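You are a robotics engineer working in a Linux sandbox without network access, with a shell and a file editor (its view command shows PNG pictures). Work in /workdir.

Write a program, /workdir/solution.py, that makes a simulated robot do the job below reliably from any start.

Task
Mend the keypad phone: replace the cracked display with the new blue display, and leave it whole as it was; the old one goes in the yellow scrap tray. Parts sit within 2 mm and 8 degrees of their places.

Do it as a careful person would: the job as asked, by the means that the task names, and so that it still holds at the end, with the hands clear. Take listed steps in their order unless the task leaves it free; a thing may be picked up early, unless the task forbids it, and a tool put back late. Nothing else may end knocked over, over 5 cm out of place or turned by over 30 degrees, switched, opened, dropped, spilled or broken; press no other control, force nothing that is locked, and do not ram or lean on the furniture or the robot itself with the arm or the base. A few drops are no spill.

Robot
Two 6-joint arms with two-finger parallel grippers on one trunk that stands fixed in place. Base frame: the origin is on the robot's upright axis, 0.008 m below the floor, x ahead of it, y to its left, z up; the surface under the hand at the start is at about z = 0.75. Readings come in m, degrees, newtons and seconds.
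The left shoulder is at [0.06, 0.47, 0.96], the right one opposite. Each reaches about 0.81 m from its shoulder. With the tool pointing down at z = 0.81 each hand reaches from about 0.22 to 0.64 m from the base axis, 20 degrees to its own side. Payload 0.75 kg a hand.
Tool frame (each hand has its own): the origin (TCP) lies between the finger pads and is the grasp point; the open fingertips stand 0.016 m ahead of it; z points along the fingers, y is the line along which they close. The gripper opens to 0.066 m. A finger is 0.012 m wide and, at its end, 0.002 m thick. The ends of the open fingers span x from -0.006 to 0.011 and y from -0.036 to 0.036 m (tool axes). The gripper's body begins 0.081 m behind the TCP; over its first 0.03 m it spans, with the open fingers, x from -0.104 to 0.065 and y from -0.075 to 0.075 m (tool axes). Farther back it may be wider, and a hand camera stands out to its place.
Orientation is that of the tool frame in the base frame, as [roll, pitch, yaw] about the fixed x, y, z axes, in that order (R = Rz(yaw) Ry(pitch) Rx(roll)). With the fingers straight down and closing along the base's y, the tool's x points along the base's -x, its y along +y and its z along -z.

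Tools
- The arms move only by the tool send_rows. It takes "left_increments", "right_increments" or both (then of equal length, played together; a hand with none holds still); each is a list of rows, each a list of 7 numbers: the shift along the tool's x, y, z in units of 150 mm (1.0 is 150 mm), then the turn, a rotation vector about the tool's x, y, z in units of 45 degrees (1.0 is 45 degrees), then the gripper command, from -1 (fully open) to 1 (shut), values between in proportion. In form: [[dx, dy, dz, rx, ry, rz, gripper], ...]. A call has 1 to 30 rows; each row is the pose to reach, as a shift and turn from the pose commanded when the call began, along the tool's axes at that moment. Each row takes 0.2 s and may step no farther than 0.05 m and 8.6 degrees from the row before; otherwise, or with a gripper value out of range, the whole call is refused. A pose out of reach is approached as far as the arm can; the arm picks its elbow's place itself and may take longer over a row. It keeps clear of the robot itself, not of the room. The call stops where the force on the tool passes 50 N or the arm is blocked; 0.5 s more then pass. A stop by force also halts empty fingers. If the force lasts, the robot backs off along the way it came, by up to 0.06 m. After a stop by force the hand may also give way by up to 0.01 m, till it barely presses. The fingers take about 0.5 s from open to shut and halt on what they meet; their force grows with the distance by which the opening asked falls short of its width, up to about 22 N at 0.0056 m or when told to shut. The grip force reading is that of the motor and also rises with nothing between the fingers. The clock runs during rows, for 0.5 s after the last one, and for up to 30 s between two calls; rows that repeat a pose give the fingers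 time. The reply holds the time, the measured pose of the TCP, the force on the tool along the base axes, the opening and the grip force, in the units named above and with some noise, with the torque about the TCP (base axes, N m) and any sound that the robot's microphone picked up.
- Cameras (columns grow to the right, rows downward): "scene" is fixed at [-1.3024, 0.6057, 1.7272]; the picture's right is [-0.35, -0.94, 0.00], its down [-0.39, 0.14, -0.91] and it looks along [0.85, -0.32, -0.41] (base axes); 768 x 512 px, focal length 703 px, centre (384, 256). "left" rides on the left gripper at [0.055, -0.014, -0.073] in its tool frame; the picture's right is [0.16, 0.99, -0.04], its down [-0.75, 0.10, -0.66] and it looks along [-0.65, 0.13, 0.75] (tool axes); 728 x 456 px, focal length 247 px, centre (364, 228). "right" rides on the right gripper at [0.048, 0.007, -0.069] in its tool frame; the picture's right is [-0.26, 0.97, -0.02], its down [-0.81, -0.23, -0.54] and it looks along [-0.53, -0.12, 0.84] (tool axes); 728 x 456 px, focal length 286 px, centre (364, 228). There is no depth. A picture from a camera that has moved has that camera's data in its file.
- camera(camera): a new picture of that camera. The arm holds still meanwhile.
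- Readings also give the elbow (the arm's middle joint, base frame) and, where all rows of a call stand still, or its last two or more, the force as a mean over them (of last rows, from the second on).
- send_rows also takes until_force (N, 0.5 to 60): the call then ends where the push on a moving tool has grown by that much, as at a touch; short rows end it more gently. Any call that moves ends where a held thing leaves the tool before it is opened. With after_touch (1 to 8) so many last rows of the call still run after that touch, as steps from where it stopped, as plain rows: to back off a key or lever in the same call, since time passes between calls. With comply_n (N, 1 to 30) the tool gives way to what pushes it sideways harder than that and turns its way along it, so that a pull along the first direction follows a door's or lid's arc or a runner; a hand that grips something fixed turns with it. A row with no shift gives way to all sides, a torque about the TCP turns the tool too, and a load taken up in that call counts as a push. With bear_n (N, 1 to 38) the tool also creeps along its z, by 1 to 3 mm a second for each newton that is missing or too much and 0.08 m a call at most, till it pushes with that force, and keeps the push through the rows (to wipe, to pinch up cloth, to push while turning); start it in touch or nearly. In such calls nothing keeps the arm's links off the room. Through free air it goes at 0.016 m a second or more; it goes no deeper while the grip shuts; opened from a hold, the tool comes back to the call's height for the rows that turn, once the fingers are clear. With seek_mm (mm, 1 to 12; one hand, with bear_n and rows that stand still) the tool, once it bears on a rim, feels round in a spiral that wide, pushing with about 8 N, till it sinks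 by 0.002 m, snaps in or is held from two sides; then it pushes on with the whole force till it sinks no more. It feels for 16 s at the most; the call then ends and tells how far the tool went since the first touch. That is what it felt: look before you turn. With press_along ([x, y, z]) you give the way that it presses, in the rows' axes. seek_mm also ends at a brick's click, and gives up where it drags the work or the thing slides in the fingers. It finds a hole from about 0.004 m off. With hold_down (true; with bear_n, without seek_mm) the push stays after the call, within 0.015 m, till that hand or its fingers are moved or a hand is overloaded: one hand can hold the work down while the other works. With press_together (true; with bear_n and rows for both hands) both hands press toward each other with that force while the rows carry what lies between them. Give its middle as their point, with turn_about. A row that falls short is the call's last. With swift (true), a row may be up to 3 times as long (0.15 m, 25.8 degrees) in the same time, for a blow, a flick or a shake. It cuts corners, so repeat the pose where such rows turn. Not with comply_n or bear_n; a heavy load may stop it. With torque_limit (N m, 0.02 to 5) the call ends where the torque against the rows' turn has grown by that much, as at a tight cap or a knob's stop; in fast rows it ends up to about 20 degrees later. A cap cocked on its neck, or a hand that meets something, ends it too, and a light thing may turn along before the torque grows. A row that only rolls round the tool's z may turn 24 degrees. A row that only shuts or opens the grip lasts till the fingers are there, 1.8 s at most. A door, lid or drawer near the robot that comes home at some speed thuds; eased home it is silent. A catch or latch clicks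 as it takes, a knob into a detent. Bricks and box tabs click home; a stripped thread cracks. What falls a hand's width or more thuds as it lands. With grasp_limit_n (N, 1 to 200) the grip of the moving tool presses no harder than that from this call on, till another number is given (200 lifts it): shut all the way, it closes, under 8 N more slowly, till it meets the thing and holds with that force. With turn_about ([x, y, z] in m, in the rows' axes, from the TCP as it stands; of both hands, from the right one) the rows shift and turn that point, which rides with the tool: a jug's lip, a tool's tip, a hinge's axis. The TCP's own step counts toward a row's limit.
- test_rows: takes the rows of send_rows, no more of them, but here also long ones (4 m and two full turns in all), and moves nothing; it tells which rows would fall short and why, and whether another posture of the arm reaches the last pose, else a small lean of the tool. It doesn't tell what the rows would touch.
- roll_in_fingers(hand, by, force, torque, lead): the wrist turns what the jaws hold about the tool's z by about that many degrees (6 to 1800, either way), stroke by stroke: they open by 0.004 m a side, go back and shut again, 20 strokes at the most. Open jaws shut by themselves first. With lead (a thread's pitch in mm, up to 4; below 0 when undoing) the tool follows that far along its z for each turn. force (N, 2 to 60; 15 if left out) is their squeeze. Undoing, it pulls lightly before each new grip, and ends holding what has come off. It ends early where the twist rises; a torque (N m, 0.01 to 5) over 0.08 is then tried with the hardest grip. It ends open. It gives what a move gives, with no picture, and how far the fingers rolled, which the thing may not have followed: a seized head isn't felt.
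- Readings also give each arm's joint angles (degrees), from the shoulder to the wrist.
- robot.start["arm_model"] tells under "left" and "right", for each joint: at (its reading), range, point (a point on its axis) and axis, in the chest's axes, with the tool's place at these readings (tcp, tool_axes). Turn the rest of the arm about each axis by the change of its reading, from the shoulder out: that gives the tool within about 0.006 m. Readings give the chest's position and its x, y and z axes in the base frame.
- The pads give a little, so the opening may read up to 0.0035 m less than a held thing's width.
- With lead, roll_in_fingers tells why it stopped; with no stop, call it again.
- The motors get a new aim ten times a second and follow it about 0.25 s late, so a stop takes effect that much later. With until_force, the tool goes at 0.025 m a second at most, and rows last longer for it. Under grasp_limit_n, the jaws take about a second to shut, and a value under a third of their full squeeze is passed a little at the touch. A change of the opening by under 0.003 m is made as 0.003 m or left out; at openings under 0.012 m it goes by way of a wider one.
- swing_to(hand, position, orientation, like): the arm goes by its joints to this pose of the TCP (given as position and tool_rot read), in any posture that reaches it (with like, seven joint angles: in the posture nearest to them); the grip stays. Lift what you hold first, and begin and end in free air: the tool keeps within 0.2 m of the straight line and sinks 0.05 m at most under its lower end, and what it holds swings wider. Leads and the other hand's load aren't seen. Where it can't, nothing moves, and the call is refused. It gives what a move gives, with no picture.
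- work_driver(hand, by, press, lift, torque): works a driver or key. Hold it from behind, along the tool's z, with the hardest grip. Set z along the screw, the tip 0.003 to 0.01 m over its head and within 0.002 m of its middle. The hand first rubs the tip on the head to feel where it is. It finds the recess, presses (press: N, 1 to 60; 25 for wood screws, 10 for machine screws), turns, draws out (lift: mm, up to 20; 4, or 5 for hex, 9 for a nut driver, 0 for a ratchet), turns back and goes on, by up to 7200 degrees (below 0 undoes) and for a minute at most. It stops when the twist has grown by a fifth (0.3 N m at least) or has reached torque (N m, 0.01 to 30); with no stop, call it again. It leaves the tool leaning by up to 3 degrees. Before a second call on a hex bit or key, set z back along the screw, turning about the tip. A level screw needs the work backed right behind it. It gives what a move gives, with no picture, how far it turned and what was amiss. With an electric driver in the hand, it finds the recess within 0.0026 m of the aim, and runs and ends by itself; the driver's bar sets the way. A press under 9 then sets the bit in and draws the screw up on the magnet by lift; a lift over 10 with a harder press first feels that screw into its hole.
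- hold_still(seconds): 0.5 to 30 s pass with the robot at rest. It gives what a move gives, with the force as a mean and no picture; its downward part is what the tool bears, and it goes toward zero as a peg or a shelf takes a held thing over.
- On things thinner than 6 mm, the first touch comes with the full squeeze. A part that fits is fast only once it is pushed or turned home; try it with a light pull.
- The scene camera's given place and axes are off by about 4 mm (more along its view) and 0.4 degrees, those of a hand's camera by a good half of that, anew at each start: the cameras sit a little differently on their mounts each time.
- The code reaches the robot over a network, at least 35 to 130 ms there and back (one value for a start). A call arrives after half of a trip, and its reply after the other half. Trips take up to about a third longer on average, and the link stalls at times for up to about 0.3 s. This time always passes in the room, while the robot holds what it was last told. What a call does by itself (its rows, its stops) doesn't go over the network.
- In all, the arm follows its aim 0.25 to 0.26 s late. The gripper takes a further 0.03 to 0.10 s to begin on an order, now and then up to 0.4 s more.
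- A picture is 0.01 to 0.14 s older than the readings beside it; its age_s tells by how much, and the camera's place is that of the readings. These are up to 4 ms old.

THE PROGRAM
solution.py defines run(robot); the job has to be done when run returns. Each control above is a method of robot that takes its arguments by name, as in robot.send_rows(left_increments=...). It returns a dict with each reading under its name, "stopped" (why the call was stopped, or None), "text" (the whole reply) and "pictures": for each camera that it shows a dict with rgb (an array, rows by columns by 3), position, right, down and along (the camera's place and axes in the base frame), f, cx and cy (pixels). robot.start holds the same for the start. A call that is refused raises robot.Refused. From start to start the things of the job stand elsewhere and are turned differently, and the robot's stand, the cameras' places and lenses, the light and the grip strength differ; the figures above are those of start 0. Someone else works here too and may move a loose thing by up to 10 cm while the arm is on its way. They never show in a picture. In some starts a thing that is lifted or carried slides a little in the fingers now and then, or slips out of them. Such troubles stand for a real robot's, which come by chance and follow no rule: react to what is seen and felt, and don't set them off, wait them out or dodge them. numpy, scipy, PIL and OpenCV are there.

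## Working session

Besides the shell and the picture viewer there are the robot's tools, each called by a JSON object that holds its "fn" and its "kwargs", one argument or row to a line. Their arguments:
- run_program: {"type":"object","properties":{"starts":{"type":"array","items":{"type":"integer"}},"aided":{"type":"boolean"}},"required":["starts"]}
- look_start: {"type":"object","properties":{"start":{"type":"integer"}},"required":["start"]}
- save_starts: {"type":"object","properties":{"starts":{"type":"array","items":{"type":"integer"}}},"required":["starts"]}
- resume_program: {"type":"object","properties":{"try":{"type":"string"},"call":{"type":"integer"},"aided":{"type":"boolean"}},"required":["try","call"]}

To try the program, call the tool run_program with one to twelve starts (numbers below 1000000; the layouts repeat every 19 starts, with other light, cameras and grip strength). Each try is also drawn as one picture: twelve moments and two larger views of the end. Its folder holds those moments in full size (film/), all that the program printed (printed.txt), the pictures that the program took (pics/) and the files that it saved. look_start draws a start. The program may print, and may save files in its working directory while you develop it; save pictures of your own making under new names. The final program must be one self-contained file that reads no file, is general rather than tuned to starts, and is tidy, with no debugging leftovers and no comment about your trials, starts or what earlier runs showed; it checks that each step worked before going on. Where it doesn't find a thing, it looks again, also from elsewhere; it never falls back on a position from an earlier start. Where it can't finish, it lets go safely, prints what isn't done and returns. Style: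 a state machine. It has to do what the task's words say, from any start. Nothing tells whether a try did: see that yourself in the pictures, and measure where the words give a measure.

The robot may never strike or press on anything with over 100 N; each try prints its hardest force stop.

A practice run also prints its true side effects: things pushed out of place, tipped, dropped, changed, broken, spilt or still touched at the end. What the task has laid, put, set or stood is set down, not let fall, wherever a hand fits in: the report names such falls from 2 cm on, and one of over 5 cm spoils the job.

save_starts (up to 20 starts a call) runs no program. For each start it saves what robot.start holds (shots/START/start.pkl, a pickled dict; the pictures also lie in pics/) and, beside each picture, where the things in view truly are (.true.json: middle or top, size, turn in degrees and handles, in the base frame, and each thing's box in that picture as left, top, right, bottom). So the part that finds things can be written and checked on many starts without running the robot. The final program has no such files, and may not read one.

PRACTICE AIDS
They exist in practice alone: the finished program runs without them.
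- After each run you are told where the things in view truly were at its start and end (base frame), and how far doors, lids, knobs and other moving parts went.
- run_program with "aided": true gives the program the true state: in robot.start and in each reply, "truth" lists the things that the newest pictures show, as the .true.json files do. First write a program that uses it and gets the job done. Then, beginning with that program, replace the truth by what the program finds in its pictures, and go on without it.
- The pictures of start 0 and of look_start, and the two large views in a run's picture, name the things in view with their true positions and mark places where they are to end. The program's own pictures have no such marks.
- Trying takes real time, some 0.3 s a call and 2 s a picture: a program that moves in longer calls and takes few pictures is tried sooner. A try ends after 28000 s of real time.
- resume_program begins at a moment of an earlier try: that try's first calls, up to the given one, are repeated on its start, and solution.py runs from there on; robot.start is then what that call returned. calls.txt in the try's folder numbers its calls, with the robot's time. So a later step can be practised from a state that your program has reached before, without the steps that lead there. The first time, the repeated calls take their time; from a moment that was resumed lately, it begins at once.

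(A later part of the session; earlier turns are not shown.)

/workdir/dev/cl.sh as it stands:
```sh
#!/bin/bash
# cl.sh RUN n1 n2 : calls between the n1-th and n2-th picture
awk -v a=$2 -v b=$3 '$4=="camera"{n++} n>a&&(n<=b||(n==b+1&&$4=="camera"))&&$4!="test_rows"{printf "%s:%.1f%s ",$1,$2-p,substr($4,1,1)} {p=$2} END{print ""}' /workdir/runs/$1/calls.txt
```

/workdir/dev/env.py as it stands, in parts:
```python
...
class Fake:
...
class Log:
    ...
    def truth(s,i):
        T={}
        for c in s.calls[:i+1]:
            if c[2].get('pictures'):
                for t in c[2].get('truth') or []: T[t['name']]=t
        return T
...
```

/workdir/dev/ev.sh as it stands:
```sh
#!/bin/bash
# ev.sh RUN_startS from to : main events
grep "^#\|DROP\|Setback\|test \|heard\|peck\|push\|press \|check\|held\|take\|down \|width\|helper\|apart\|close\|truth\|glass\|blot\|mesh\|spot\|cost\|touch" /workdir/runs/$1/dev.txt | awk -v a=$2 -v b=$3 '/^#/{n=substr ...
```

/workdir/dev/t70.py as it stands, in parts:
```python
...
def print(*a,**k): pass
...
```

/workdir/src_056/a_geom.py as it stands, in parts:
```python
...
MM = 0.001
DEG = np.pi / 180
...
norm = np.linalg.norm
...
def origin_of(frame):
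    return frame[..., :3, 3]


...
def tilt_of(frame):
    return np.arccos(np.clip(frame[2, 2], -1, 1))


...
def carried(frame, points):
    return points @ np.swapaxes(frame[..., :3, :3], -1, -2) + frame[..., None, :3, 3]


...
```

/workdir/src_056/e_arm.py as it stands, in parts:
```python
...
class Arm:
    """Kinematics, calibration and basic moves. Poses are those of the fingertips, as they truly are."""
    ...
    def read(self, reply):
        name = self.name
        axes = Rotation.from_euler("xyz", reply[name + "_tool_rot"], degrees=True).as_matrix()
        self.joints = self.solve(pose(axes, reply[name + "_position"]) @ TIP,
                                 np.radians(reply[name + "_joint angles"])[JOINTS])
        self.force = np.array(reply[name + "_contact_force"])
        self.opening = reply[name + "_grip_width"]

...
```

```bash
cd /workdir && cat dev/x8.py; cat dev/t69.py; cat dev/t70.py
```

```text
# full job with parts dropped at random points of their carries
CHANCE=0.35
def dropper(J,seed):
    rng=np.random.default_rng(seed); S=dict(left=None,done=set())
    travel=Job.travel; send=Arm.send
    def tr(s,goal,*a,**k):
        if s.holding() and len(s.todo) not in S['done']:
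            S['done'].add(len(s.todo))
            if rng.random()<CHANCE: S['left']=int(rng.integers(3,10+norm(gap(s.arm.hand,goal)[:3])/0.02))
        travel(s,goal,*a,**k)
    def sd(s,hands,aim):
        if S['left'] is None or s is not J.arm: return send(s,hands,aim)
        if S['left']>=min(len(hands),24):
            S['left']=max(S['left']-len(hands),0); return send(s,hands,aim)
        k=S['left']; S['left']=None
        hs=np.array((list(hands)+[hands[-1]]*2)[:k+2]); hs=np.concatenate([hs,hs[-1:],hs[-1:]])
        rows=s.rows(s.forward(s.aim),hs)
        for r in list(rows.values())[0][k:]: r[6]=1-2*(s.opening+8*MM)/FULL_OPENING
        rep=s.robot.send_rows(**rows); s.read(rep); s.listen(rep); s.aim=s.solve(hs[-1],s.joints)
        s.look(); print('  DROP #%d'%(len(REC.calls)-1),J.part.name,'at',origin_of(inv(J.phone)@s.hand)/MM); truths(J.part.name[-6:] if J.part not in (J.old,J.new) else J.part.name[:3])
        s.grip=1-2*s.opening/FULL_OPENING; s.go(shift(z=8*MM)@s.hand); s.set_fingers(0)
        raise Setback('dropped')
    Job.travel=tr; Arm.send=sd
def main(robot):
    J=Job(robot); dropper(J,int(abs(robot.start['left_position'][0])*1e4+robot.start['pictures']['left']['f']*100)); J.run()
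# crops round a thing's true place in given pictures:  RUN name size cols halfpx calls..
exec(open('/workdir/dev/env.py').read())
ims=[]
for arg in sys.argv[3:]:
    run,name,half,calls=arg.split(':'); L=Log(run); half=int(half)
    a,b=map(int,calls.split('-'))
    for c in [c for c in L.cams if a<=c<=b]:
        t=[t for n,t in L.truth(c).items() if name in n]
        if not t: continue
        v=L.view(c); p=v.project(np.array([t[0]['centre']]))[0]
        if not (0<p[0]<728 and 0<p[1]<456): continue
        size=int(sys.argv[1]); k=size/2/half; M=np.array([[-k,0,size/2+k*p[0]],[0,-k,size/2+k*p[1]]])
        ims.append(label(cv2.warpAffine(np.uint8(255*(v.rgb/255)**0.8),M,(size,size),flags=cv2.INTER_CUBIC),f'{run[-3:]} {c}'))
    print(run,t[0]['centre'],t[0]['yaw'],t[0]['tilt'],t[0]['foot_top_z'])
save('/workdir/tmp/m0.png',ims,int(sys.argv[2]))
# survey bench: first 6 survey views of each start -> is the new display found rightly?
import os; os.environ['OMP_NUM_THREADS']=os.environ['OPENBLAS_NUM_THREADS']='1'
exec(open('/workdir/dev/env.py').read())
import multiprocessing as mp, builtins
cv2.setNumThreads(1)
runs={}
for f in sorted(glob.glob('/workdir/runs/0[3-9][0-9]_start*/dev.txt')):
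    r=f.split('/')[-2]
    if int(r[:3])>=37 and ' SURVEY ' in open(f).read(): runs[r.split('start')[1]]=r
def print(*a,**k): pass
def one(r):
    L=Log(r); S=L.d['snaps']; c=min(k for k in S if S[k]['state']=='SURVEY'); j=S[c]['job']
    J=Job(Fake(L.start)); J.set_scale(j['scale']); J.table=Table(j['table'][1]); out=[]
    for i in [i for i in L.cams if i>c][:6]:
        v=L.view(i); t=L.truth(i)['new blue display']; s=J.spot(v,J.new,origin_of(v.hand),0.32)
        if s: out.append((round(s.matched*s.in_view,2),bool(norm(origin_of(s.frame)[:2]-t['centre'][:2])<0.04 and abs(wrapped(yaw_of(s.frame)-(t['yaw']+90)*DEG))<20*DEG)))
    return r,sorted(out,reverse=True)
with mp.Pool(int(os.cpu_count())) as p: res=dict(p.map(one,list(runs.values()),1))
pickle.dump(res,open(f'/workdir/tmp/survey_{sys.argv[1]}.pkl','wb'))
builtins.print(len(res),'starts; best right',sum(bool(o) and o[0][1] for o in res.values()),'right finds',sum(x[1] for o in res.values() for x in o),'wrong finds',sum(not x[1] for o in res.values() for x in o))
for r,o in res.items():
    if not o or not o[0][1] or o[0][0]<0.8: builtins.print(r,[(float(a),b) for a,b in o])
```

```bash
cd /workdir && grep -n "DROP\|Setback\|heard" runs/057_start181/dev.txt | cut -c1-140; dev/ev.sh 057_start181 880 1535 | grep -v "blot\|cost\|truth keypad phone" | cut -c1-120 | head -150
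```

```text
65:      #184 heard pop stopped None [[1.1, -1.5, 1.0]]
85:  DROP #225 front cover at [-64.95 109.03  27.76]
87:Setback: dropped
108:Setback: the fingers don't get down beside the front cover
185:  DROP #417 keypad at [-113.57   13.72   25.69]
188:Setback: dropped
288:      #620 heard pop stopped None [[-0.5, 0.3, -4.4]]
310:  DROP #668 display clamp at [-133.87  -57.75   12.95]
312:Setback: dropped
384:  DROP #811 cracked display at [ 40.95 211.1   13.94]
387:Setback: dropped
418:  DROP #869 new display at [-132.8   -69.22   22.17]
420:Setback: dropped
531:Setback: the fingers didn't get hold of the display clamp
579:      #1180 heard snap stopped None [[0.5, -1.0, 6.1]]
601:Setback: the receiver is not in its seat
641:  DROP #1283 receiver at [-109.25  -16.22   23.34]
643:Setback: dropped
656:      #1314 heard pop stopped None [None]
668:Setback: the receiver is not to be seen
766:Setback: the receiver sits askew
857:Setback: the receiver sits askew
1004:Setback: the keypad sits askew
1093:      #2129 heard snap stopped None [[1.8, -2.0, 19.7]]
#880 PLAN new display
#884 REACH new display
    #891 take [-0.4 0.3 -0.4 | -0.9 0.3 -0.2] view 1.00 match 1.00
    #902 take [0.4 0.3 -0.3 | -0.1 0.0 0.0] view 1.00 match 1.00
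#916 GRIP new display
    width 38.6 for 39.2 [-0.6 -0.0 -2.9 | -0.1 0.1 -0.2]
#918 LIFT new display
#930 INSERT new display
    #939 held [0.1 -0.1 0.1 | -0.1 -0.1 -0.0] view 0.87 match 0.87
#939 PARK new display
    #944 held [0.1 0.0 -0.1 | 0.2 0.1 0.1] view 0.87 match 0.69
    touch [-0.3 -1.1 0.9 | -0.3 -0.2 -0.0] [ 1.  -0.5  7.2]
#978 PLAN new display
#978 REACH new display
    #985 take [-0.2 0.1 0.2 | -0.2 -0.5 -0.2] view 1.00 match 0.85
    #992 take [0.2 -0.1 -0.1 | -0.2 -0.9 0.0] view 1.00 match 0.75
#1004 GRIP new display
    width 38.6 for 39.2 [-1.2 0.3 -0.2 | 0.1 0.1 -0.2]
#1006 LIFT new display
#1024 INSERT new display
    #1031 held [0.2 0.2 -0.1 | -0.3 -0.0 -0.1] view 0.87 match 0.92
    peck [0.8 -0.5 0.1 | -0.3 0.0 -0.0] [-1.9 -0.2 10.7] []
#1057 CHECK new display
    #1060 check [0.3 -0.3 0.3 | -0.2 -0.1 -0.0] view 1.00 match 0.97
      truth new blue display [0.439, 0.054, 0.751] -92.0 0 [0.749, 0.754]
#1060 NEXT new display
#1060 PLAN display clamp
#1060 REACH display clamp
    #1067 take [-0.4 0.2 0.3 | 0.2 -0.7 -0.0] view 1.00 match 0.95
    #1074 take [0.4 0.0 -0.3 | 0.0 -0.5 -0.0] view 1.00 match 0.95
#1088 GRIP display clamp
    width 0.0 for 45.4 [0.6 1.5 0.2 | -0.0 -0.2 0.1]
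Setback: the fingers didn't get hold of the display clamp
#1092 RECOVER display clamp
#1094 PLAN display clamp
#1094 REACH display clamp
    #1101 take [-35.9 46.0 0.0 | -0.0 -0.1 4.3] view 1.00 match 0.86
#1101 PLAN display clamp
#1101 REACH display clamp
    #1106 take [0.5 0.5 0.3 | 0.2 -0.7 0.1] view 1.00 match 0.95
    #1111 take [0.5 0.1 -0.5 | 0.0 -0.6 -0.1] view 1.00 match 0.95
#1133 GRIP display clamp
    width 45.2 for 45.4 [-0.2 0.8 -0.1 | -0.2 -0.1 -0.2]
#1135 LIFT display clamp
#1139 INSERT display clamp
    #1148 held [0.1 0.9 0.0 | 0.0 -0.4 0.1] view 0.90 match 0.92
    peck [0.6 -0.6 1.0 | -0.1 -0.1 0.0] [-1.  -0.4  5.1] []
      #1180 heard snap stopped None [[0.5, -1.0, 6.1]]
    push [0.2 -0.2 -1.6 | -0.3 0.1 0.0] [-1.6  1.5 20.8] ['snap']
#1204 CHECK display clamp
    #1207 check [0.0 0.1 0.1 | -0.1 -0.5 0.0] view 1.00 match 0.91
      truth steel display clamp [0.441, 0.054, 0.753] -92.0 0 [0.75, 0.756]
#1207 NEXT display clamp
#1207 CHECK receiver
    #1208 check [3.1 -0.9 0.0 | 0.0 0.0 -0.1] view 1.00 match 0.39
      truth gold mesh receiver [0.305, 0.038, 0.733] 172.0 180 [0.73, 0.736]
Setback: the receiver is not in its seat
#1208 LOOK_DOWN receiver
#1208 EXAMINE receiver
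    close 0.85 above table 0.4
    mesh [-0.06 -0.  ] [0.01 0.1 ] [292.9 32.5 736.4 | -0.0 -0.0 -97.8]
      truth gold mesh receiver [0.305, 0.038, 0.733] 172.0 180 [0.73, 0.736]
#1223 PLAN receiver
#1227 REACH receiver
    #1234 take [0.1 -1.1 0.0 | -0.0 -0.1 -0.5] view 1.00 match 0.60
    #1247 take [-0.3 -0.2 0.1 | 0.0 -0.1 2.5] view 1.00 match 0.75
#1267 GRIP receiver
    width 15.7 for 16.8 [-0.3 1.5 -0.0 | 0.0 0.0 0.1]
#1269 LIFT receiver
#1281 TURN receiver
#1281 PARK receiver
  DROP #1283 receiver at [-109.25  -16.22   23.34]
      truth gold mesh receiver [0.303, 0.042, 0.734] -168.0 90 [0.73, 0.737]
Setback: dropped
#1287 RECOVER receiver
#1289 LOOK_DOWN receiver
#1289 EXAMINE receiver
    close -0.10 above table 16.8
    close -0.21 above table -0.0
      #1314 heard pop stopped None [None]
    close 0.29 above table -0.9
    close -0.15 above table 16.0
    close 0.26 above table 17.2
Setback: the receiver is not to be seen
#1330 LOOK_DOWN receiver
#1330 EXAMINE receiver
    close 0.81 above table 0.6
    mesh [ 0.04 -0.16] [0.38 0.02] [289.7 37.4 736.4 | 0.0 0.0 101.7]
      truth gold mesh receiver [0.303, 0.042, 0.734] -168.0 90 [0.73, 0.737]
#1345 PLAN receiver
#1349 REACH receiver
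    #1354 take [0.5 -2.6 0.0 | -0.0 0.0 -0.6] view 1.00 match 0.85
    #1369 take [-0.5 1.3 0.0 | -0.0 0.0 -2.6] view 1.00 match 0.55
#1393 GRIP receiver
    width 15.8 for 16.8 [1.8 -0.8 0.4 | -0.2 -0.1 0.1]
#1395 LIFT receiver
#1399 TURN receiver
#1399 PARK receiver
    #1404 held [-5.3 -0.0 -2.7 | -0.0 0.0 1.4] view 0.50 match 0.50
    touch [-0.5 -0.4 0.1 | 0.0 0.3 -0.1] [-3.   1.2  7.6]
#1428 EXAMINE receiver
    close 1.00 above table 0.2
    mesh [1. 1.] [0.23 0.01] [436.3 138.1 736.4 | 0.0 0.0 44.2]
      truth gold mesh receiver [0.447, 0.145, 0.733] 135.0 0 [0.73, 0.736]
#1445 PLAN receiver
#1445 REACH receiver
    #1452 take [-0.1 0.8 0.1 | -0.0 0.0 -0.1] view 1.00 match 1.00
    #1459 take [0.2 -0.2 0.1 | -0.0 0.0 -0.1] view 1.00 match 1.00
#1475 GRIP receiver
    width 15.7 for 16.8 [-0.7 -0.1 0.5 | -0.1 0.3 0.0]
#1477 LIFT receiver
#1495 INSERT receiver
    #1506 held [5.8 0.1 0.6 | 0.0 -0.6 3.4] view 0.55 match 0.82
    peck [0.5 -0.1 0.3 | 0.0 0.1 -0.2] [-1.9  1.2  8.1] []
#1528 CHECK receiver
    #1531 check [-4.9 0.4 -0.1 | 0.0 0.0 -3.4] view 1.00 match 1.00
      truth gold mesh receiver [0.464, 0.054, 0.753] 84.0 0 [0.75, 0.756]
Setback: the receiver sits askew
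#1531 RECOVER receiver
#1533 EXAMINE receiver
    close 0.85 above table 21.5
    mesh [1. 1.] [0.06 0.21] [451.7 46.2 758.0 | 0.0 0.0 -5.3]
      truth gold mesh receiver [0.464, 0.054, 0.753] 84.0 0 [0.75, 0.756]
```

```bash
cd /workdir && cat > dev/t71.py <<'E'
exec(open('/workdir/dev/env.py').read())
L=Log(sys.argv[1]); last={}
for c in L.cams:
    for n,t in L.truth(c).items():
        if not any(k in n for k in sys.argv[2:]): continue
        p=np.array(t['centre'])
        if n not in last or norm(p-last[n])>0.002: print(c,n,t['centre'],t['yaw'],t['tilt'],t['foot_top_z']); last[n]=p
E
python -W ignore dev/t71.py 057_start181 clamp new body receiver
```

```text
1 new blue display [0.411, -0.204, 0.747] -132.0 0 [0.744, 0.75]
1 keypad phone body [0.415, 0.055, 0.745] -92.0 0 [0.741, 0.75]
1 steel display clamp [0.441, 0.054, 0.753] -92.0 0 [0.75, 0.756]
221 gold mesh receiver [0.47, 0.053, 0.754] -92.0 0 [0.751, 0.757]
659 steel display clamp [0.442, 0.054, 0.758] -92.0 0 [0.755, 0.761]
659 gold mesh receiver [0.47, 0.052, 0.759] -92.0 0 [0.757, 0.762]
664 steel display clamp [0.279, 0.006, 0.774] -90.0 0 [0.771, 0.777]
664 gold mesh receiver [0.307, 0.006, 0.775] -90.0 0 [0.772, 0.778]
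668 steel display clamp [0.276, 0.005, 0.733] -89.0 0 [0.73, 0.736]
668 gold mesh receiver [0.305, 0.038, 0.733] 172.0 180 [0.73, 0.736]
736 steel display clamp [0.363, 0.242, 0.78] -89.0 1 [0.777, 0.783]
777 steel display clamp [0.364, 0.241, 0.733] -89.0 0 [0.73, 0.736]
869 new blue display [0.304, -0.046, 0.733] -100.0 0 [0.73, 0.736]
939 new blue display [0.437, 0.055, 0.762] -92.0 1 [0.759, 0.765]
944 new blue display [0.447, 0.154, 0.776] -90.0 0 [0.773, 0.779]
985 new blue display [0.446, 0.154, 0.733] -90.0 0 [0.73, 0.736]
1031 new blue display [0.44, 0.055, 0.762] -93.0 1 [0.759, 0.765]
1060 new blue display [0.439, 0.054, 0.751] -92.0 0 [0.749, 0.754]
1101 steel display clamp [0.328, 0.287, 0.733] -85.0 0 [0.73, 0.736]
1148 steel display clamp [0.441, 0.056, 0.764] -92.0 1 [0.761, 0.768]
1207 steel display clamp [0.441, 0.054, 0.753] -92.0 0 [0.75, 0.756]
1283 gold mesh receiver [0.303, 0.042, 0.734] -168.0 90 [0.73, 0.737]
1315 new blue display [0.528, 0.187, 0.733] 168.0 0 [0.73, 0.736]
1315 steel display clamp [0.529, 0.191, 0.736] 168.0 6 [0.73, 0.742]
1404 gold mesh receiver [0.444, 0.149, 0.774] 137.0 27 [0.77, 0.779]
1433 gold mesh receiver [0.447, 0.145, 0.733] 135.0 0 [0.73, 0.736]
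1506 gold mesh receiver [0.47, 0.054, 0.765] 88.0 1 [0.762, 0.768]
1531 gold mesh receiver [0.464, 0.054, 0.753] 84.0 0 [0.75, 0.756]
1591 gold mesh receiver [0.469, 0.053, 0.763] 88.0 1 [0.76, 0.766]
1646 gold mesh receiver [0.471, 0.053, 0.766] 87.0 1 [0.763, 0.769]
1697 gold mesh receiver [0.472, 0.053, 0.753] 87.0 0 [0.75, 0.756]
1774 gold mesh receiver [0.469, 0.055, 0.764] 82.0 1 [0.761, 0.767]
1827 gold mesh receiver [0.464, 0.054, 0.764] 84.0 1 [0.761, 0.767]
1858 gold mesh receiver [0.47, 0.052, 0.753] 89.0 0 [0.75, 0.756]
```

```bash
cd /workdir && cat src/e_arm.py
```

```text
# ---------------------------------------------------------------- an arm

JOINTS = [0, 1, 3, 4, 5, 6]
FULL_OPENING = 0.066
TIP = shift(3.0 * MM, 0, 15.1 * MM)          # the hand's frame: between the very ends of the fingers
DOWN = spin(y=np.pi)
GRIPPER_CORNERS = np.array([(-107, 0, -110), (62, 0, -110), (35, 75, -110), (35, -75, -110)]) * MM
TRUNK_FRONT, TRUNK_TOP = 0.175, 0.84
# Calibration: joint offsets, sag under gravity, and the camera's error on its mount.
CALIBRATION_SPREAD = np.array([2 * DEG] * 6 + [1 * DEG] * 3 + [3 * MM] * 3 + [0.3 * DEG] * 3)
# A joint comes to rest about DROOP off its aim, and short of it by PLAY in the direction it was going.
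DROOP = np.radians([0, 0.7, -0.2, 0, 0.1, 0])
PLAY = np.radians([0.13, 0.8, 0.25, 0.22, 0.2, 0.2])
STIFFNESS = np.array([150, 300, 250, 100, 200, 10])     # N m per radian
# Turns per metre of rise for the joints that an upright move would leave idle within their play.
IDLE_TURNS = np.radians([16, 0, -40, 0, 0, 24])
RUN_UP = 14 * MM
STEP = 2 * MM


def box_edges(low, high):
    """Points along the edges of a box."""
    grid = np.array(list(itertools.product(*map(np.linspace, low, high, np.int32((high - low) / 0.02) + 2))))
    return grid[np.sum((grid == low) | (grid == high), axis=1) >= 2]


class Arm:
    """Kinematics, calibration and basic moves. Poses are those of the fingertips, as they truly are."""

    def __init__(self, robot, name, sounds):
        self.robot, self.name, self.sounds = robot, name, sounds
        start = robot.start
        model = start["arm_model"][name]
        chest = pose(square_axes(start["chest axes"]), start["chest position"])
        axes = np.array(model["axis"])[JOINTS] @ chest[:3, :3].T
        self.axes = axes / norm(axes, axis=1, keepdims=True)
        self.pivots = carried(chest, np.array(model["point"])[JOINTS])
        self.limits = np.radians(model["range"])[JOINTS]
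        self.zero = np.radians(model["at"])[JOINTS]
        self.rest = chest @ pose(square_axes(model["tool_axes"]), model["tcp"]) @ TIP
        self.wrist = carried(inv(self.rest), self.pivots[4:5])
        self.length = norm(self.pivots[2] - self.pivots[1]) + norm(self.pivots[4] - self.pivots[2])
        self.calibration, self.base = np.zeros(15), np.eye(4)
        self.joints = self.zero
        self.read(start)
        self.aim, self.grip, self.droop = self.joints, -1.0, DROOP
        self.other = self.goal = self.foot = self.rise = self.give = None
        self.mount = inv(self.forward(self.joints)) @ camera_frame(start["pictures"][name])

    # Kinematics

    def forward(self, joints):
        turns = rotation((joints - self.zero)[..., None] * self.axes)
        links = pose(turns, self.pivots - np.einsum("...ij,...j->...i", turns, self.pivots))
        hand = self.rest
        for joint in range(5, -1, -1):
            hand = links[..., joint, :, :] @ hand
        return hand

    def jacobian(self, joints):
        hands = self.forward(joints + 1e-5 * np.eye(7, 6))
        turns = Rotation.from_matrix(hands[:6, :3, :3] @ hands[6, :3, :3].T).as_rotvec()
        return np.hstack([origin_of(hands[:6]) - origin_of(hands[6]), turns]).T * 1e5

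    def solve(self, hand, joints):
        for _ in range(30):
            error = gap(self.forward(joints), hand)
            if np.abs(error).max() < 1e-6:
                break
            slope = self.jacobian(joints)
            step = np.linalg.solve(slope.T @ slope + 1e-4 * np.eye(6), slope.T @ error)
            joints = joints + step * min(1, 0.25 / (np.abs(step[:5]).max() + 1e-9))
        return np.append(joints[:5], wrapped(joints[5]))

    def sag(self, joints, calibration):
        levers = np.sin(np.cumsum(joints[..., [1, 2, 4]], -1))
        moments = levers @ [[0.7, 0, 0], [0.5, 1, 0], [0.1, 0.2, 1]]
        return calibration[:6] + (moments * calibration[6:9]) @ np.eye(6)[[1, 2, 4]]

    def hand_at(self, joints):
        return self.base @ self.forward(joints + self.sag(joints, self.calibration))

    def joints_for(self, hand, near=None):
        near = self.joints if near is None else near
        true = self.solve(inv(self.base) @ hand, near)
        return true - self.sag(true - self.sag(true, self.calibration), self.calibration)

    def eye_in_hand(self, calibration=None):
        calibration = self.calibration if calibration is None else calibration
        return nudged(self.mount, calibration[..., 9:])

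    @property
    def hand(self):
        return self.hand_at(self.joints)

    @property
    def shoulder(self):
        return carried(self.base, self.pivots)[1]

    def spare_reach(self, hand):
        return self.length - norm(carried(hand, self.wrist)[..., 0, :] - self.shoulder, axis=-1)

    def strain(self, hands):
        """How awkward each of these poses is for fine work; infinite where it can't be done."""
        outward = (origin_of(hands) - self.shoulder)[..., :2]
        twist = np.abs(wrapped(np.arctan2(-hands[..., 1, 0], -hands[..., 0, 0])
                               - np.arctan2(outward[..., 1], outward[..., 0])))
        spare = self.spare_reach(hands)
        clear = carried(hands, GRIPPER_CORNERS)[..., 0].min(-1) > TRUNK_FRONT + 15 * MM
        return np.where(clear & (spare > 20 * MM) & (twist < 163 * DEG),
                        (40 * MM / np.maximum(spare, MM)) ** 2 + (1 + hands[..., 0, 0]), np.inf)

    def boxes(self):
        """The low and high corners of boxes round the hand's fingers, camera, rail, motor, bracket and wrist."""
        half, eye = self.opening / MM / 2, origin_of(self.mount) / MM
        return np.array([[(-23, -half - 26, -92), (18, half + 26, -50)], [eye - 12, eye + (12, 12, 5)],
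                         [(-22, -75, -111), (18, 75, -91)], [(-42, -16, -150), (10, 16, -111)],
                         [(-113, -21, -146), (-50, 21, -105)], [(-28, -28, -235), (26, 28, -150)]]) * MM

    def elbow_room(self, hands, floor):
        """For each pose, how far the hand stays from the other hand, from the trunk and above a floor."""
        points = carried(hands, np.vstack([box_edges(*box) for box in self.boxes()]))
        theirs = carried(inv(self.other.hand), points)
        gaps = [np.maximum(low - theirs, theirs - high).max(-1) for low, high in self.other.boxes()]
        trunk = np.maximum(points[..., 0] - TRUNK_FRONT, points[..., 2] - TRUNK_TOP)
        if hands.ndim == 2: print('    room', np.min(gaps) / MM // 1, trunk.min() / MM // 1, (points[..., 2].min() - floor) / MM // 1)  #DEV
        return np.min(gaps + [trunk - 5 * MM, points[..., 2] - floor], axis=(0, -1))

    def way_beside(self, point, floor):
        """Poses that bring the fingertips in from the side and down on a point under the other hand, or None."""
        angles = list(itertools.product(range(-90, 91, 10), range(-60, -34, 5), range(-30, 31, 15)))
        ends = pose(Rotation.from_euler("ZYZ", angles, degrees=True).as_matrix(), point) @ DOWN
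        ends = ends[self.spare_reach(ends) > 20 * MM]
        stops = np.array([(0, 130, 30), (0, 85, 25), (0, 40, 22), (0, 0, 20), (0, 0, 0)]) * MM
        stops = pose(origin=stops * [1, np.sign(self.shoulder[1]), 1])
        rooms = np.min([self.elbow_room(stop @ ends, floor) for stop in stops], axis=0)
        options = []
        for end, room in zip(ends[rooms > 0], rooms[rooms > 0]):
            joints = self.joints_for(end)
            free = np.min(np.diff(self.limits)[:, 0] / 2 - np.abs(joints - self.limits.mean(1)))
            roll, bend = joints[3:5] / DEG
            margins = np.array([room / (3 * MM), free / DEG - 1, bend / 3 - 3, 15 - abs(roll) / 10])
            if margins.min() > 0:
                options.append((np.sum(margins ** -2), end))
        for _, end in sorted(options, key=lambda option: option[0])[:40]:
            aims = np.array([self.joints_for(stop @ end) - self.droop for stop in (*stops, shift(z=-8 * MM))])
            if self.allowed(self.rows(self.forward(self.aim), self.forward(aims))):
                print('    brace', np.round(Rotation.from_matrix((end @ DOWN)[:3, :3]).as_euler('ZYZ', degrees=True) * [1, -1, 1] + [180, 0, 180] + 180) % 360 - 180, 'cost %.2f' % _, 'rank', sum(o[0] < _ for o in options), np.round(self.joints_for(end) / DEG)); self.elbow_room(end, floor)  #DEV
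                return stops @ end
        return None

    # Talking to the robot

    def read(self, reply):
        name = self.name
        axes = Rotation.from_euler("xyz", reply[name + "_tool_rot"], degrees=True).as_matrix()
        self.joints = self.solve(pose(axes, reply[name + "_position"]) @ TIP,
                                 np.radians(reply[name + "_joint angles"])[JOINTS])
        self.force = np.array(reply[name + "_contact_force"])
        self.opening = reply[name + "_grip_width"]

    def listen(self, reply):
        self.sounds += re.findall("snap|pop", str(reply.get("heard")))

    def look(self):
        reply = self.robot.camera(camera=self.name)
        self.listen(reply)
        return View(self, reply["pictures"][self.name])

    def rows(self, start, hands):
        steps = TIP @ inv(start) @ hands @ inv(TIP)
        turns = Rotation.from_matrix(steps[:, :3, :3]).as_rotvec() / (45 * DEG)
        return {self.name + "_increments": np.c_[origin_of(steps) / 0.15, turns, [self.grip] * len(steps)].tolist()}

    def allowed(self, rows):
        return "every row is in reach" in self.robot.test_rows(**rows)["text"]

    def send(self, hands, aim):
        """Run through these poses, one a row; the last belongs to the joint angles aim."""
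        last = self.forward(self.aim)
        for chunk in np.array_split(np.array(hands), (len(hands) + 21) // 22):
            if not self.allowed(self.rows(last, chunk)):
                self.aim = self.solve(last, self.joints)
                raise NoWay(f"the {self.name} arm can't reach there")
            reply = self.robot.send_rows(**self.rows(last, chunk))
            self.read(reply)
            self.listen(reply)
            if reply["stopped"]:                # a stop also leaves the other arm aimed at where it stands
                self.other.read(reply)
                self.other.aim = self.other.joints
            if reply["stopped"] or "out of reach" in reply["text"]:
                self.aim = self.joints
                raise Setback(f"the {self.name} arm was stopped: {reply['stopped'] or 'out of reach'}")
            last = chunk[-1]
        self.aim = aim

    # Moves

    def steer(self, *aims):
        """Run through these joint aims, one a row; a long step is cut into several."""
        rows = []
        for last, aim in zip((self.aim,) + aims, aims):
            step = gap(self.forward(last), self.forward(aim))
            rows.extend(np.linspace(last, aim, int(max(norm(step[:3]) / 0.04, norm(step[3:]) / (7 * DEG))) + 2)[1:])
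        self.send(self.forward(np.array(rows)), aims[-1])

    def glide(self, aim, pace):
        """Go straight to new joint aims, pace metres a row, turning the wrist the way its limits allow."""
        ends = origin_of(self.forward(np.array([self.aim, aim])))
        axes = self.forward(np.linspace(self.aim, aim, 21))[:, :3, :3]
        turn = 20 * Rotation.from_matrix(axes[1:] @ np.swapaxes(axes[:-1], 1, 2)).magnitude().max()
        count = int(max(norm(ends[1] - ends[0]) / pace, turn / (7 * DEG))) + 2
        hands = pose(self.forward(np.linspace(self.aim, aim, count))[:, :3, :3], np.linspace(*ends, count))
        self.send(list(hands[1:]) + [hands[-1]], aim)

    def go(self, hand, pace=0.03):
        """Go to a pose, to within a few mm."""
        if self.spare_reach(hand) < 5 * MM:
            raise NoWay(f"the {self.name} arm can't reach there")
        goal = self.joints_for(hand)
        aim = goal - self.droop + np.clip(goal - self.joints, -PLAY, PLAY)
        self.glide(np.clip(aim, self.limits[:, 0] + DEG, self.limits[:, 1] - DEG), pace)

    def set_fingers(self, opening):
        self.grip = float(np.clip(1 - 2 * opening / FULL_OPENING, -1, 1))
        self.steer(*[self.aim] * 4)

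    def open_wide(self):
        if self.grip > -1:
            self.set_fingers(FULL_OPENING)

    # Fine moves, along the upright line through a goal

    def aim_at(self, goal):
        self.goal, self.foot = goal, self.joints_for(goal)
        slope = self.jacobian(self.foot)
        self.give = slope[2] / STIFFNESS
        self.rise = IDLE_TURNS.copy()
        self.rise[[1, 3, 4]] = np.linalg.solve(slope[:3, [1, 3, 4]], [0, 0, 1] - slope[:3] @ IDLE_TURNS)
        if tilt_of(goal @ DOWN) > 35 * DEG or norm(slope[3:] @ self.rise) > 0.2 * DEG / MM:
            self.rise = np.linalg.solve(slope, np.eye(6)[2])

    @property
    def height(self):
        return self.hand[2, 3] - self.goal[2, 3]

    @property
    def off_line(self):
        return norm(gap(self.hand, self.goal)[:2])

    def on_line(self, height, way):
        """The aim that brings the hand to this height, going up (way 1) or down (way -1)."""
        return self.foot + height * self.rise - self.droop + way * PLAY * np.sign(self.rise)

    def settle(self, height, tolerance, engaged=-np.inf, tries=6):
        """Come down to this height, the same way each time, and learn the droop until the line is met.

        A hand that has got below the height engaged stays there.
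        """
        for attempt in range(tries):
            if self.off_line > 5 * MM or abs(self.height - height) > RUN_UP:
                self.glide(self.on_line(height + RUN_UP, 1), 0.02)
            self.steer(*[self.on_line(height + share * RUN_UP, 1) for share in (0.3, 0.7, 1)],
                       *[self.on_line(height + share * RUN_UP, -1) for share in np.linspace(1, 0, 8)])
            error = self.joints - self.foot - height * self.rise
            self.droop = self.droop + np.clip(error, -DEG, DEG) * (0.7 if self.off_line > 1.5 * MM else 0.3)
            dbg('settle', self, height)  #DEV
            met = self.off_line < tolerance * (1 + attempt / tries) and abs(self.height - height) < 2 * MM
            if met or self.height < engaged:
                break

    def creep(self, height, force):
        """Go to this height in short steps, leaning straight on what is in the way with up to this force."""
        way, effort = np.sign(height - self.height), 0.0
        while way * (height - self.height) > 0.6 * MM and effort < force + 5:
            start = self.height
            step = min(way * (height - start) / 2, STEP)
            self.steer(self.on_line(start + way * step, way) + way * effort * self.give)
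            dbg('creep %.1f' % effort, self, start + way * step)  #DEV
            if way * (self.height - start) > 0.25 * MM:
                effort *= 0.8
            elif -way * self.force[2] < force:
                effort += 0.6 + min(effort / 2, 2.5)
            else:
                break

    def ease(self):
        """Take the push gently off the hand where it stands."""
        self.steer(*np.linspace(self.aim, self.joints - self.droop - 0.5 * PLAY * np.sign(self.rise), 6)[1:])

    def vantage(self, point, distance, yaw, lean=0.0, roll=0.0):
        """A pose that shows the point between the fingertips; it gives way as reach and trunk demand."""
        eye = origin_of(self.eye_in_hand())
        ahead = eye + ([6 * MM, 0, 0] - eye) * (1 - distance / eye[2])
        hand = spin(z=yaw) @ spin(x=roll) @ spin(y=-lean) @ DOWN @ shift(*-ahead)
        axis = np.cross(point - self.shoulder, [0, 0, 1])
        for tilt in np.arange(0, 45, 2) * DEG:
            leaning = pose(rotation(axis / norm(axis) * tilt), point) @ hand
            if self.spare_reach(leaning) > 25 * MM:
                break
        return shift(max(TRUNK_FRONT + 15 * MM - carried(leaning, GRIPPER_CORNERS)[:, 0].min(), 0)) @ leaning

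    # Calibration

    def finger_edges(self, views):
        """The open fingers' outline, which stands out in the mean of several views."""
        mean = copy.copy(views[0])
        mean.rgb = np.mean([view.rgb for view in views], axis=0)
        mean.log, mean.clear = np.log(mean.rgb + LOG_FLOOR), np.ones_like(mean.clear)
        shape = finger_shape(mean.opening)
        offsets = np.array(list(itertools.product(range(-6, 7), range(-6, 7), range(-14, 15, 2)))) * MM
        frames = mean.eye @ pose(origin=offsets) @ inv(mean.eye) @ mean.hand
        guess = frames[mean.likeness(shape, frames, 2.0).argmax()]
        sighting = mean.fit(shape, guess, (3 * MM, 3 * MM, 0.4 * DEG, 0.4 * DEG), (3, 2, 2))
        if not sighting:
            raise Setback(f"the {self.name} camera doesn't show its fingers clearly")
        return mean.edges(shape, sighting.frame, 2)[0]

    def calibrate(self, views, frames, shape):
        """Adjust joints and camera until all views agree on one level shape. Gives its pose and growth."""
        edges = [view.edges(shape, frame, 2)[0] for view, frame in zip(views, frames)]
        fingers = self.finger_edges(views)
        joints = np.array([view.joints for view in views])
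        start = levelled(inv(self.base) @ frames[-1])

        def unpack(values):
            calibration, step, growth, wobble = np.split(values, [15, 19, 21])
            frame = nudged(start, np.r_[step[:3], 0, 0, step[3]])
            return calibration, frame, 1 + growth[[0, 0, 1]], wobble.reshape(-1, 6)

        def misses(values):
            calibration, frame, growth, wobble = unpack(values)
            eye = self.eye_in_hand(calibration)
            eyes = inv(frame) @ self.forward(joints + self.sag(joints, calibration) + wobble) @ eye
            return np.concatenate([e.misses(at, growth) for e, at in zip(edges, eyes)] + [fingers.misses(eye)])

        spread = np.r_[CALIBRATION_SPREAD, [0.1] * 6, [0.06 * DEG] * joints.size]
        values = np.r_[self.calibration, np.zeros(len(spread) - 15)]
        for width in (200, 1):
            values = robust_fit(misses, values, spread, width, 3)
        if np.median(np.abs(misses(values))) > 0.6:
            raise Setback(f"the views of the {self.name} camera don't agree")
        self.calibration, frame, growth, _ = unpack(values)
        self.residual = np.median(np.abs(misses(values)))  #DEV
        self.base = np.eye(4)
        for view in views:
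            view.refresh()
        return frame, growth
```

```bash
cd /workdir && dev/cl.sh 057_start181 1290 1332 | cut -c1-200; sed -n 643,668p runs/057_start181/dev.txt | cut -c1-140
```

```text
Setback: dropped
#1287 RECOVER receiver
#1289 LOOK_DOWN receiver
#1289 EXAMINE receiver
    blot 0.35 [321.2 140.1 748.4 | 0.0 0.0 0.0]
    #1306 examine [-0.0 -0.0 -0.0 | -0.0 0.0 0.0] view 1.00 match 0.25
    #1306 examine [0.0 0.0 0.0 | 0.0 -0.0 -0.0] view 1.00 match 0.25
    close -0.10 above table 16.8
    blot 0.35 [345.2 172.1 736.4 | 0.0 0.0 90.0]
    #1312 examine [0.0 0.0 0.0 | 0.0 0.0 0.0] view 1.00 match 0.00
    #1312 examine [0.0 0.0 0.0 | 0.0 0.0 0.0] view 1.00 match 0.00
    close -0.21 above table -0.0
    blot 0.31 [483.2 44.1 744.4 | 0.0 0.0 0.0]
      #1314 heard pop stopped None [None]
    #1318 examine [0.0 0.0 0.0 | 0.0 -0.0 -0.0] view 1.00 match 0.25
    #1318 examine [0.0 0.0 0.0 | 0.0 0.0 0.0] view 1.00 match 0.00
    close 0.29 above table -0.9
    blot 0.31 [347.2 150.1 752.4 | 0.0 0.0 80.0]
    #1324 examine [0.0 0.0 0.0 | 0.0 0.0 -0.0] view 1.00 match 0.00
    #1324 examine [0.0 0.0 0.0 | 0.0 0.0 -0.0] view 1.00 match 0.00
    close -0.15 above table 16.0
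    blot 0.30 [375.2 76.1 756.4 | 0.0 0.0 90.0]
    #1330 examine [-0.0 0.0 -0.0 | 0.0 0.0 -0.0] view 1.00 match 0.35
    #1330 examine [-0.0 -0.0 0.0 | -0.0 0.0 0.0] view 1.00 match 0.35
    close 0.26 above table 17.2
Setback: the receiver is not to be seen
```

```bash
cd /workdir && cat dev/cl.sh; cat dev/env.py; cat dev/hook.py | head -90; cat dev/peek.py
```

```text
#!/bin/bash
# cl.sh RUN n1 n2 : calls between the n1-th and n2-th picture
awk -v a=$2 -v b=$3 '$4=="camera"{n++} n>a&&(n<=b||(n==b+1&&$4=="camera"))&&$4!="test_rows"{printf "%s:%.1f%s ",$1,$2-p,substr($4,1,1)} {p=$2} END{print ""}' /workdir/runs/$1/calls.txt
import glob, pickle, json, time, sys, numpy as np, cv2
np.set_printoptions(precision=3, suppress=True, linewidth=200)
for _f in sorted(glob.glob('/workdir/src/[a-y]_*.py')): exec(compile(open(_f).read(),_f,'exec'))
class Fake:
    class Refused(Exception): pass
    def __init__(s,start): s.start=start
    def test_rows(s,**k): return {'text':'every row is in reach'}
def save(fn,ims,cols):
    ims=list(ims)
    while len(ims)%cols: ims.append(np.zeros_like(ims[0]))
    cv2.imwrite(fn,np.vstack([np.hstack(ims[i:i+cols]) for i in range(0,len(ims),cols)])[...,::-1])
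def draw(v,items,size=500,margin=25,mask=True):
    """items: (shape, frame); crop around them, rotated 180"""
    P=[v.trace(s,f)[1] for s,f in items]; A=np.clip(np.vstack(P),0,[727,455]) if P else np.array([[150,0],[600,450]])
    c=(A.min(0)+A.max(0))/2; h=(A.max(0)-A.min(0)).max()/2+margin; k=size/2/h
    M=np.array([[-k,0,size/2+k*c[0]],[0,-k,size/2+k*c[1]]])
    im=255*(v.rgb/255)**0.75
    if mask: im[...,2]+=(1-v.clear)*50
    im=cv2.warpAffine(np.clip(im,0,255).astype(np.uint8),M,(size,size),flags=cv2.INTER_CUBIC)
    for p,col in zip(P,[(0,255,255),(255,0,255),(255,255,0),(0,0,255)]*3):
        for q in p@M[:,:2].T+M[:,2]:
            if abs(q).max()<3000: cv2.circle(im,(int(q[0]*16),int(q[1]*16)),14,col,-1,cv2.LINE_AA,4)
    return im
def label(im,t): cv2.putText(im,t,(3,14),0,0.5,(255,255,0),1,cv2.LINE_AA); return im
def shot(s):
    d=pickle.load(open(f'/workdir/shots/{s}/start.pkl','rb')); T={}
    for f in glob.glob(f'/workdir/shots/{s}/pics/*.true.json'):
        j=json.load(open(f)); j=j if isinstance(j,list) else [v for v in j.values() if isinstance(v,list)][0]
        for t in j: T[t['name']]=t
    return d,T
def fmt(g): return ' '.join(f'{x:6.2f}' for x in np.r_[g[:3]/MM,g[3:]/DEG])
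class Log:
    def __init__(s,run):
        s.dir=glob.glob(f'/workdir/runs/{run}')[0]; s.d=pickle.load(open(s.dir+'/log.pkl','rb')); s.calls=s.d['calls']; s.fits=s.d['fits']; s.start=s.calls[0][2]
        s.cams=[i for i,c in enumerate(s.calls) if c[0]=='camera']
    def file(s,i,h):
        fs=sorted([f for f in glob.glob(s.dir+'/pics/*.png') if '/000_' not in f],key=lambda f:int(f.split('/')[-1].split('_')[0]))
        return fs[s.cams.index(i)-len(s.cams)] if i else f'{s.dir}/pics/000_{h}.png'
    def picture(s,i,h):
        p=dict(s.calls[i][2]['pictures'][h]); p['rgb']=cv2.imread(s.file(i,h))[...,::-1]; return p
    def view(s,i,h=None,cal=True):
        h=h or s.calls[i][1]['camera']; a=Arm(Fake(s.start),h,[]); a.read([c[2] for c in s.calls[:i+1] if h+'_position' in c[2]][-1])
        f=[f for f in s.fits if f['arm']==h]
        if cal and f: a.calibration=f[-1]['cal']; a.base=f[-1]['base']
        return View(a,s.picture(i,h))
    def fitview(s,f):
        v=s.view(f['call'],f['arm']); v.arm.calibration=f['cal']; v.arm.base=f['base']; v.refresh(); return v,Shape(*[np.float64(x) for x in f['shape']])
    def truth(s,i):
        T={}
        for c in s.calls[:i+1]:
            if c[2].get('pictures'):
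                for t in c[2].get('truth') or []: T[t['name']]=t
        return T
def joints_log(L,h):
    a=Arm(Fake(L.start),h,[]); T=a.forward(a.joints); aim=a.joints; out=[]
    for i,(n,kw,rep) in enumerate(L.calls):
        if n!='send_rows' or h+'_increments' not in kw: continue
        r=np.array(kw[h+'_increments'][-1]); T=T@pose(rotation(r[3:6]*45*DEG),r[:3]*0.15); q0=a.joints; a.read(rep); aim=a.solve(T,a.joints)
        out.append((i,a.joints/DEG,(a.joints-q0)/DEG,(aim-a.joints)/DEG,a.force,len(kw[h+'_increments'])))
    return out

# ======== DEV ONLY ========
import pickle, traceback, time
np.set_printoptions(precision=2, suppress=True, linewidth=200)
import builtins
DEVLOG=open('dev.txt','w')
def print(*a,**k):
    builtins.print(*a,file=DEVLOG,flush=True)
    if a and str(a[0]).startswith(('Setback','Not done','calls')): builtins.print(*a)
class Rec:
    def __init__(s,r): s.r=r; s.start=r.start; s.Refused=r.Refused; s.calls=[('start',{},s.slim(r.start))]; s.T={}; s.fits=[]; s.note(r.start); s.t0=time.time()
    def slim(s,rep):
        if not rep.get('pictures'): rep={k:v for k,v in rep.items() if k!='truth'}
        return {k:({c:{a:b for a,b in p.items() if a!='rgb'} for c,p in v.items()} if k=='pictures' else v) for k,v in rep.items()}
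    def note(s,rep):
        if rep.get('pictures'):
            for t in rep.get('truth') or []: s.T[t['name']]=t
    def __getattr__(s,n):
        def f(**kw):
            rep=getattr(s.r,n)(**kw); s.calls.append((n,kw,s.slim(rep))); s.note(rep)
            if n=='test_rows' and 'every row is' not in rep['text']: print('      test',rep['text'][:200])
            if rep.get('heard') or rep.get('stopped'): print('      #%d'%(len(s.calls)-1),'heard',rep.get('heard'),'stopped',rep.get('stopped'),[s.calls[-3][2].get(k[:-11]+'_contact_force') for k in kw if 'incr' in k])
            return rep
        return f
def fmt(g): return '['+' '.join(f'{x:.1f}' for x in g[:3]/MM)+' | '+' '.join(f'{x:.1f}' for x in g[3:]/DEG)+']'
def truths(*names):
    for n,t in REC.T.items():
        if any(k in n for k in names) and 'centre' in t: print('      truth',n,t['centre'],t['yaw'],t['tilt'],t['foot_top_z'])
def dbg(t,a,h): print('        .',len(REC.calls)-1,t,'%.1f'%(h/MM),fmt(gap(a.goal,a.hand)),a.force)
def dbg_fit(t,g,s): print('    #%d'%(len(REC.calls)-1),t,fmt(gap(np.eye(4),inv(g)@s.frame)),'view %.2f match %.2f'%(s.in_view,s.matched)); [f for f in REC.fits if f['frame'] is s.frame][-1]['use']=t
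def enc(J,v):
    if isinstance(v,Pinch): return ("@pinch",)+tuple(v)
    if isinstance(v,Arm): return ('@arm',v.name)
    if isinstance(v,Part): return ('@part',J.parts.index(v))
    if isinstance(v,enum.Enum): return ('@enum',type(v).__name__,v.name)
    if isinstance(v,Table): return ('@table',v.height,np.packbits(v.bare),v.yellow.astype(np.int8))
    if isinstance(v,(list,tuple)): return type(v)(enc(J,x) for x in v)
    return v
def snapshot(J,s):
    return dict(state=s.name,job={k:enc(J,v) for k,v in vars(J).items() if k not in('robot','closed')},parts=[{k:v for k,v in vars(p).items() if k in('frame','seat','upright','depth','grasp_at')} for p in J.parts],
        arms={a.name:{k:copy.deepcopy(v) for k,v in vars(a).items() if k not in('robot','other')} for a in J.arms})
def restore(blob):
    import zlib,base64
    start,call,S=pickle.loads(zlib.decompress(base64.b64decode(blob))); REC.start=start; REC.calls=[('start',{},start)]+[('skipped',{},{})]*call
    J=Job(REC); J.set_scale(S['job']['scale']); arms={a.name:a for a in J.arms}; parts=J.parts
    def dec(v):
        if isinstance(v,tuple) and v and isinstance(v[0],str):
            if v[0]=='@pinch': return Pinch(*v[1:])
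            if v[0]=='@arm': return arms[v[1]]
            if v[0]=='@part': return parts[v[1]]
            if v[0]=='@enum': return globals()[v[1]][v[2]]
            if v[0]=='@table': t=Table(v[1]); t.bare=np.unpackbits(v[2])[:t.bare.size].reshape(t.bare.shape)>0; t.yellow=v[3]*1.0; return t
        return type(v)(dec(x) for x in v) if isinstance(v,(list,tuple)) else v
    vars(J).update({k:dec(v) for k,v in S['job'].items()})
    for p,d in zip(parts,S['parts']): vars(p).update(d)
    for n,d in S['arms'].items(): vars(arms[n]).update(d)
    for a in J.arms: a.sounds=J.sounds
    J.resumed=State[S['state']]
    return J,State[S['state']]
def dbg_state(J,s):
    print('#%d'%(len(REC.calls)-1),s.name,J.todo[0][0].name if J.todo else ''); REC.extra.setdefault('snaps',{}).setdefault(len(REC.calls)-1,snapshot(J,s))
    if STOP and STOP(J,s): raise KeyboardInterrupt
STOP=None
def dbg_map(J):
    REC.extra.setdefault('maps',[]).append((J.table.bare.copy(),J.table.yellow.astype(np.int8)))
    if J.tray is not None: print('    tray',origin_of(J.tray)/MM,round(yaw_of(J.tray)/DEG))
_vi=View.__init__; _vf=View.fit
def vi(s,arm,p):
    global LASTVIEW
    _vi(s,arm,p); s.call=len(REC.calls)-1; LASTVIEW=s
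def vf(s,shape,guess,spread,*a):
    r=_vf(s,shape,guess,spread,*a); REC.fits.append(dict(call=s.call,arm=s.arm.name,cal=s.arm.calibration,base=s.arm.base,opening=s.opening,joints=s.joints,shape=[np.float32(f) for f in shape.fields()],guess=guess,spread=spread,frame=r.frame,in_view=r.in_view,matched=r.matched,tag=getattr(shape,'tag',''))); return r
View.__init__=vi; View.fit=vf
def run(robot):
    global REC
    REC=Rec(robot); REC.extra={}
    try: main(REC)
    except KeyboardInterrupt: pass
    except Exception as e: traceback.print_exc(file=DEVLOG); builtins.print('CRASH',repr(e))
    print('calls',len(REC.calls),'pictures',sum(c[0]=='camera' for c in REC.calls),'real s',round(time.time()-REC.t0))
    pickle.dump(dict(calls=REC.calls,fits=REC.fits,**REC.extra),open('log.pkl','wb'))
exec(open('/workdir/dev/env.py').read())
ims=[]
for run,ref,h in [a.split(',') for a in sys.argv[1:]]:
    o=pickle.load(open(glob.glob(f'/workdir/runs/{run}*/**/peek.pkl',recursive=True)[0],'rb')); L=Log(ref); S=L.d['snaps']; j=S[max(S)]['job']; A=S[max(S)]['arms'][h]
    a=Arm(Fake(L.start),h,[]); a.calibration=A['calibration']; a.base=A['base']; a.read(o[0]); r=o[1+(h=='right')]; v=View(a,r['pictures'][h]); p=make_parts(j['scale'])[2]
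    s=v.fit(p.shape,v.hand@inv(p.grasp(0)),LOOSE)
    print(run,'open %.1f'%(a.opening/MM),a.force,o[0].get('heard'),'match %.2f'%s.matched,'hand in part',fmt(gap(DOWN,inv(s.frame)@v.hand)),'depth %.1f'%(p.depth/MM),'| part-table %.1f'%((s.frame[2,3]-j['table'][1])/MM),'off seat',fmt(gap(j['phone']@p.seat,s.frame)))
    print([(t['name'],t['centre'],t['tilt'],t['foot_top_z']) for t in r['truth'] if 'clamp' in t['name'] or 'receiver' in t['name']])
    ims.append(draw(v,[(p.shape,s.frame)],450,45,mask=False))
save('/workdir/tmp/m0.png',ims,len(ims))
```

```bash
cd /workdir && cat > dev/t72.py <<'E'
exec(open('/workdir/dev/env.py').read())
L=Log(sys.argv[1]); h=sys.argv[2]; a0,a1=map(int,sys.argv[3:5])
S=L.d['snaps']; k=max(c for c in S if c<=a0); j=S[k]['job']; A=S[k]['arms'][h]
a=Arm(Fake(L.start),h,[]); a.calibration=A['calibration']; a.base=A['base']
print('table',j['table'][1],'phone',origin_of(j['phone']))
for i in range(a0,a1):
    n,kw,rep=L.calls[i]
    if n!='send_rows' or h+'_increments' not in kw: continue
    a.read(rep); tips=carried(a.hand,np.array([(0,a.opening/2,0),(0,-a.opening/2,0)]))
    print(i,len(kw[h+'_increments']),origin_of(a.hand)/MM,'tilt %.0f'%(180-tilt_of(a.hand)/DEG),'tips above table',(tips[:,2]-j['table'][1])/MM,a.force,rep.get('heard'))
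E
python -W ignore dev/t72.py 057_start181 left 1290 1332
```

```text
table 0.7303313510335725 phone [0.403 0.049 0.75 ]
```

```bash
cd /workdir && python -W ignore dev/t72.py 057_start181 right 1280 1332
```

```text
table 0.7303313510335725 phone [0.403 0.049 0.75 ]
1281 1 [293.631  36.311 739.537] tilt 32 tips above table [9.214 9.197] [ 1.6  2.3 -3.2] None
1282 7 [293.416  37.686 773.58 ] tilt 32 tips above table [43.221 43.276] [ 2.9  3.6 -2.8] None
1285 2 [293.085  38.578 781.733] tilt 33 tips above table [51.36  51.443] [ 1.   3.  -3.5] None
1287 4 [293.049  37.023 780.734] tilt 32 tips above table [50.403 50.403] [ 0.4  0.6 -2.1] None
1289 4 [292.687  36.211 792.922] tilt 32 tips above table [62.591 62.591] [ 0.7  0.  -3. ] None
1291 10 [427.121  57.415 819.04 ] tilt 19 tips above table [88.708 88.708] [-5.3 -7.1  0.3] None
1293 4 [427.655  57.506 819.325] tilt 20 tips above table [99.731 78.257] [-0.8 -1.8  0.4] None
1296 9 [408.492  42.998 809.898] tilt 15 tips above table [86.703 72.43 ] [ 5.7  7.8 -0.8] None
1299 9 [411.622  18.807 806.987] tilt 11 tips above table [77.219 76.094] [ 1.4  3.1 -2.2] None
1302 7 [301.93  125.103 772.672] tilt 21 tips above table [46.691 37.991] [-0.8 -3.7  0.7] None
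1305 14 [312.862 139.997 786.401] tilt 24 tips above table [68.786 43.354] [-1.6 -4.   0.7] None
1308 14 [326.599 154.842 759.511] tilt 30 tips above table [34.948 23.412] [-2.4 -7.7  0.8] None
1311 14 [333.202 163.896 764.256] tilt 33 tips above table [50.915 16.934] [ 3.3  9.1 -3. ] None
1314 15 [463.792  32.661 780.567] tilt 22 tips above table [51.546 48.924] [-3.1 -3.6 -0.6] pop
1317 14 [469.097  45.748 775.829] tilt 24 tips above table [58.681 32.315] [-3.8 -5.5  0.5] None
1320 14 [327.149 133.404 773.959] tilt 25 tips above table [48.427 38.828] [-1.  -1.2 -2.4] None
1323 14 [336.232 147.989 791.575] tilt 28 tips above table [76.034 46.453] [-3.6 -7.   0.4] None
1326 15 [357.468  65.91  781.276] tilt 13 tips above table [53.1  48.79] [ 1.1  3.6 -2. ] None
1329 14 [366.828  81.839 797.948] tilt 17 tips above table [76.645 58.588] [-2.5 -2.3  1.2] None
```

```bash
cd /workdir
ls shots | sort -n | tr '\n' ' '; du -sh shots runs; df -h /workdir | tail -1; nproc
```

```text
0 1 2 3 4 5 6 7 8 9 10 11 12 13 14 15 16 17 18 19 20 21 22 23 24 25 26 27 28 29 30 31 32 33 34 35 36 37 38 39 40 41 42 43 44 45 46 47 48 49 50 51 52 53 54 55 56 57 58 267M	shots
6.7G	runs
/dev/vda        252G  8.4G   73G  11% /
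2
```

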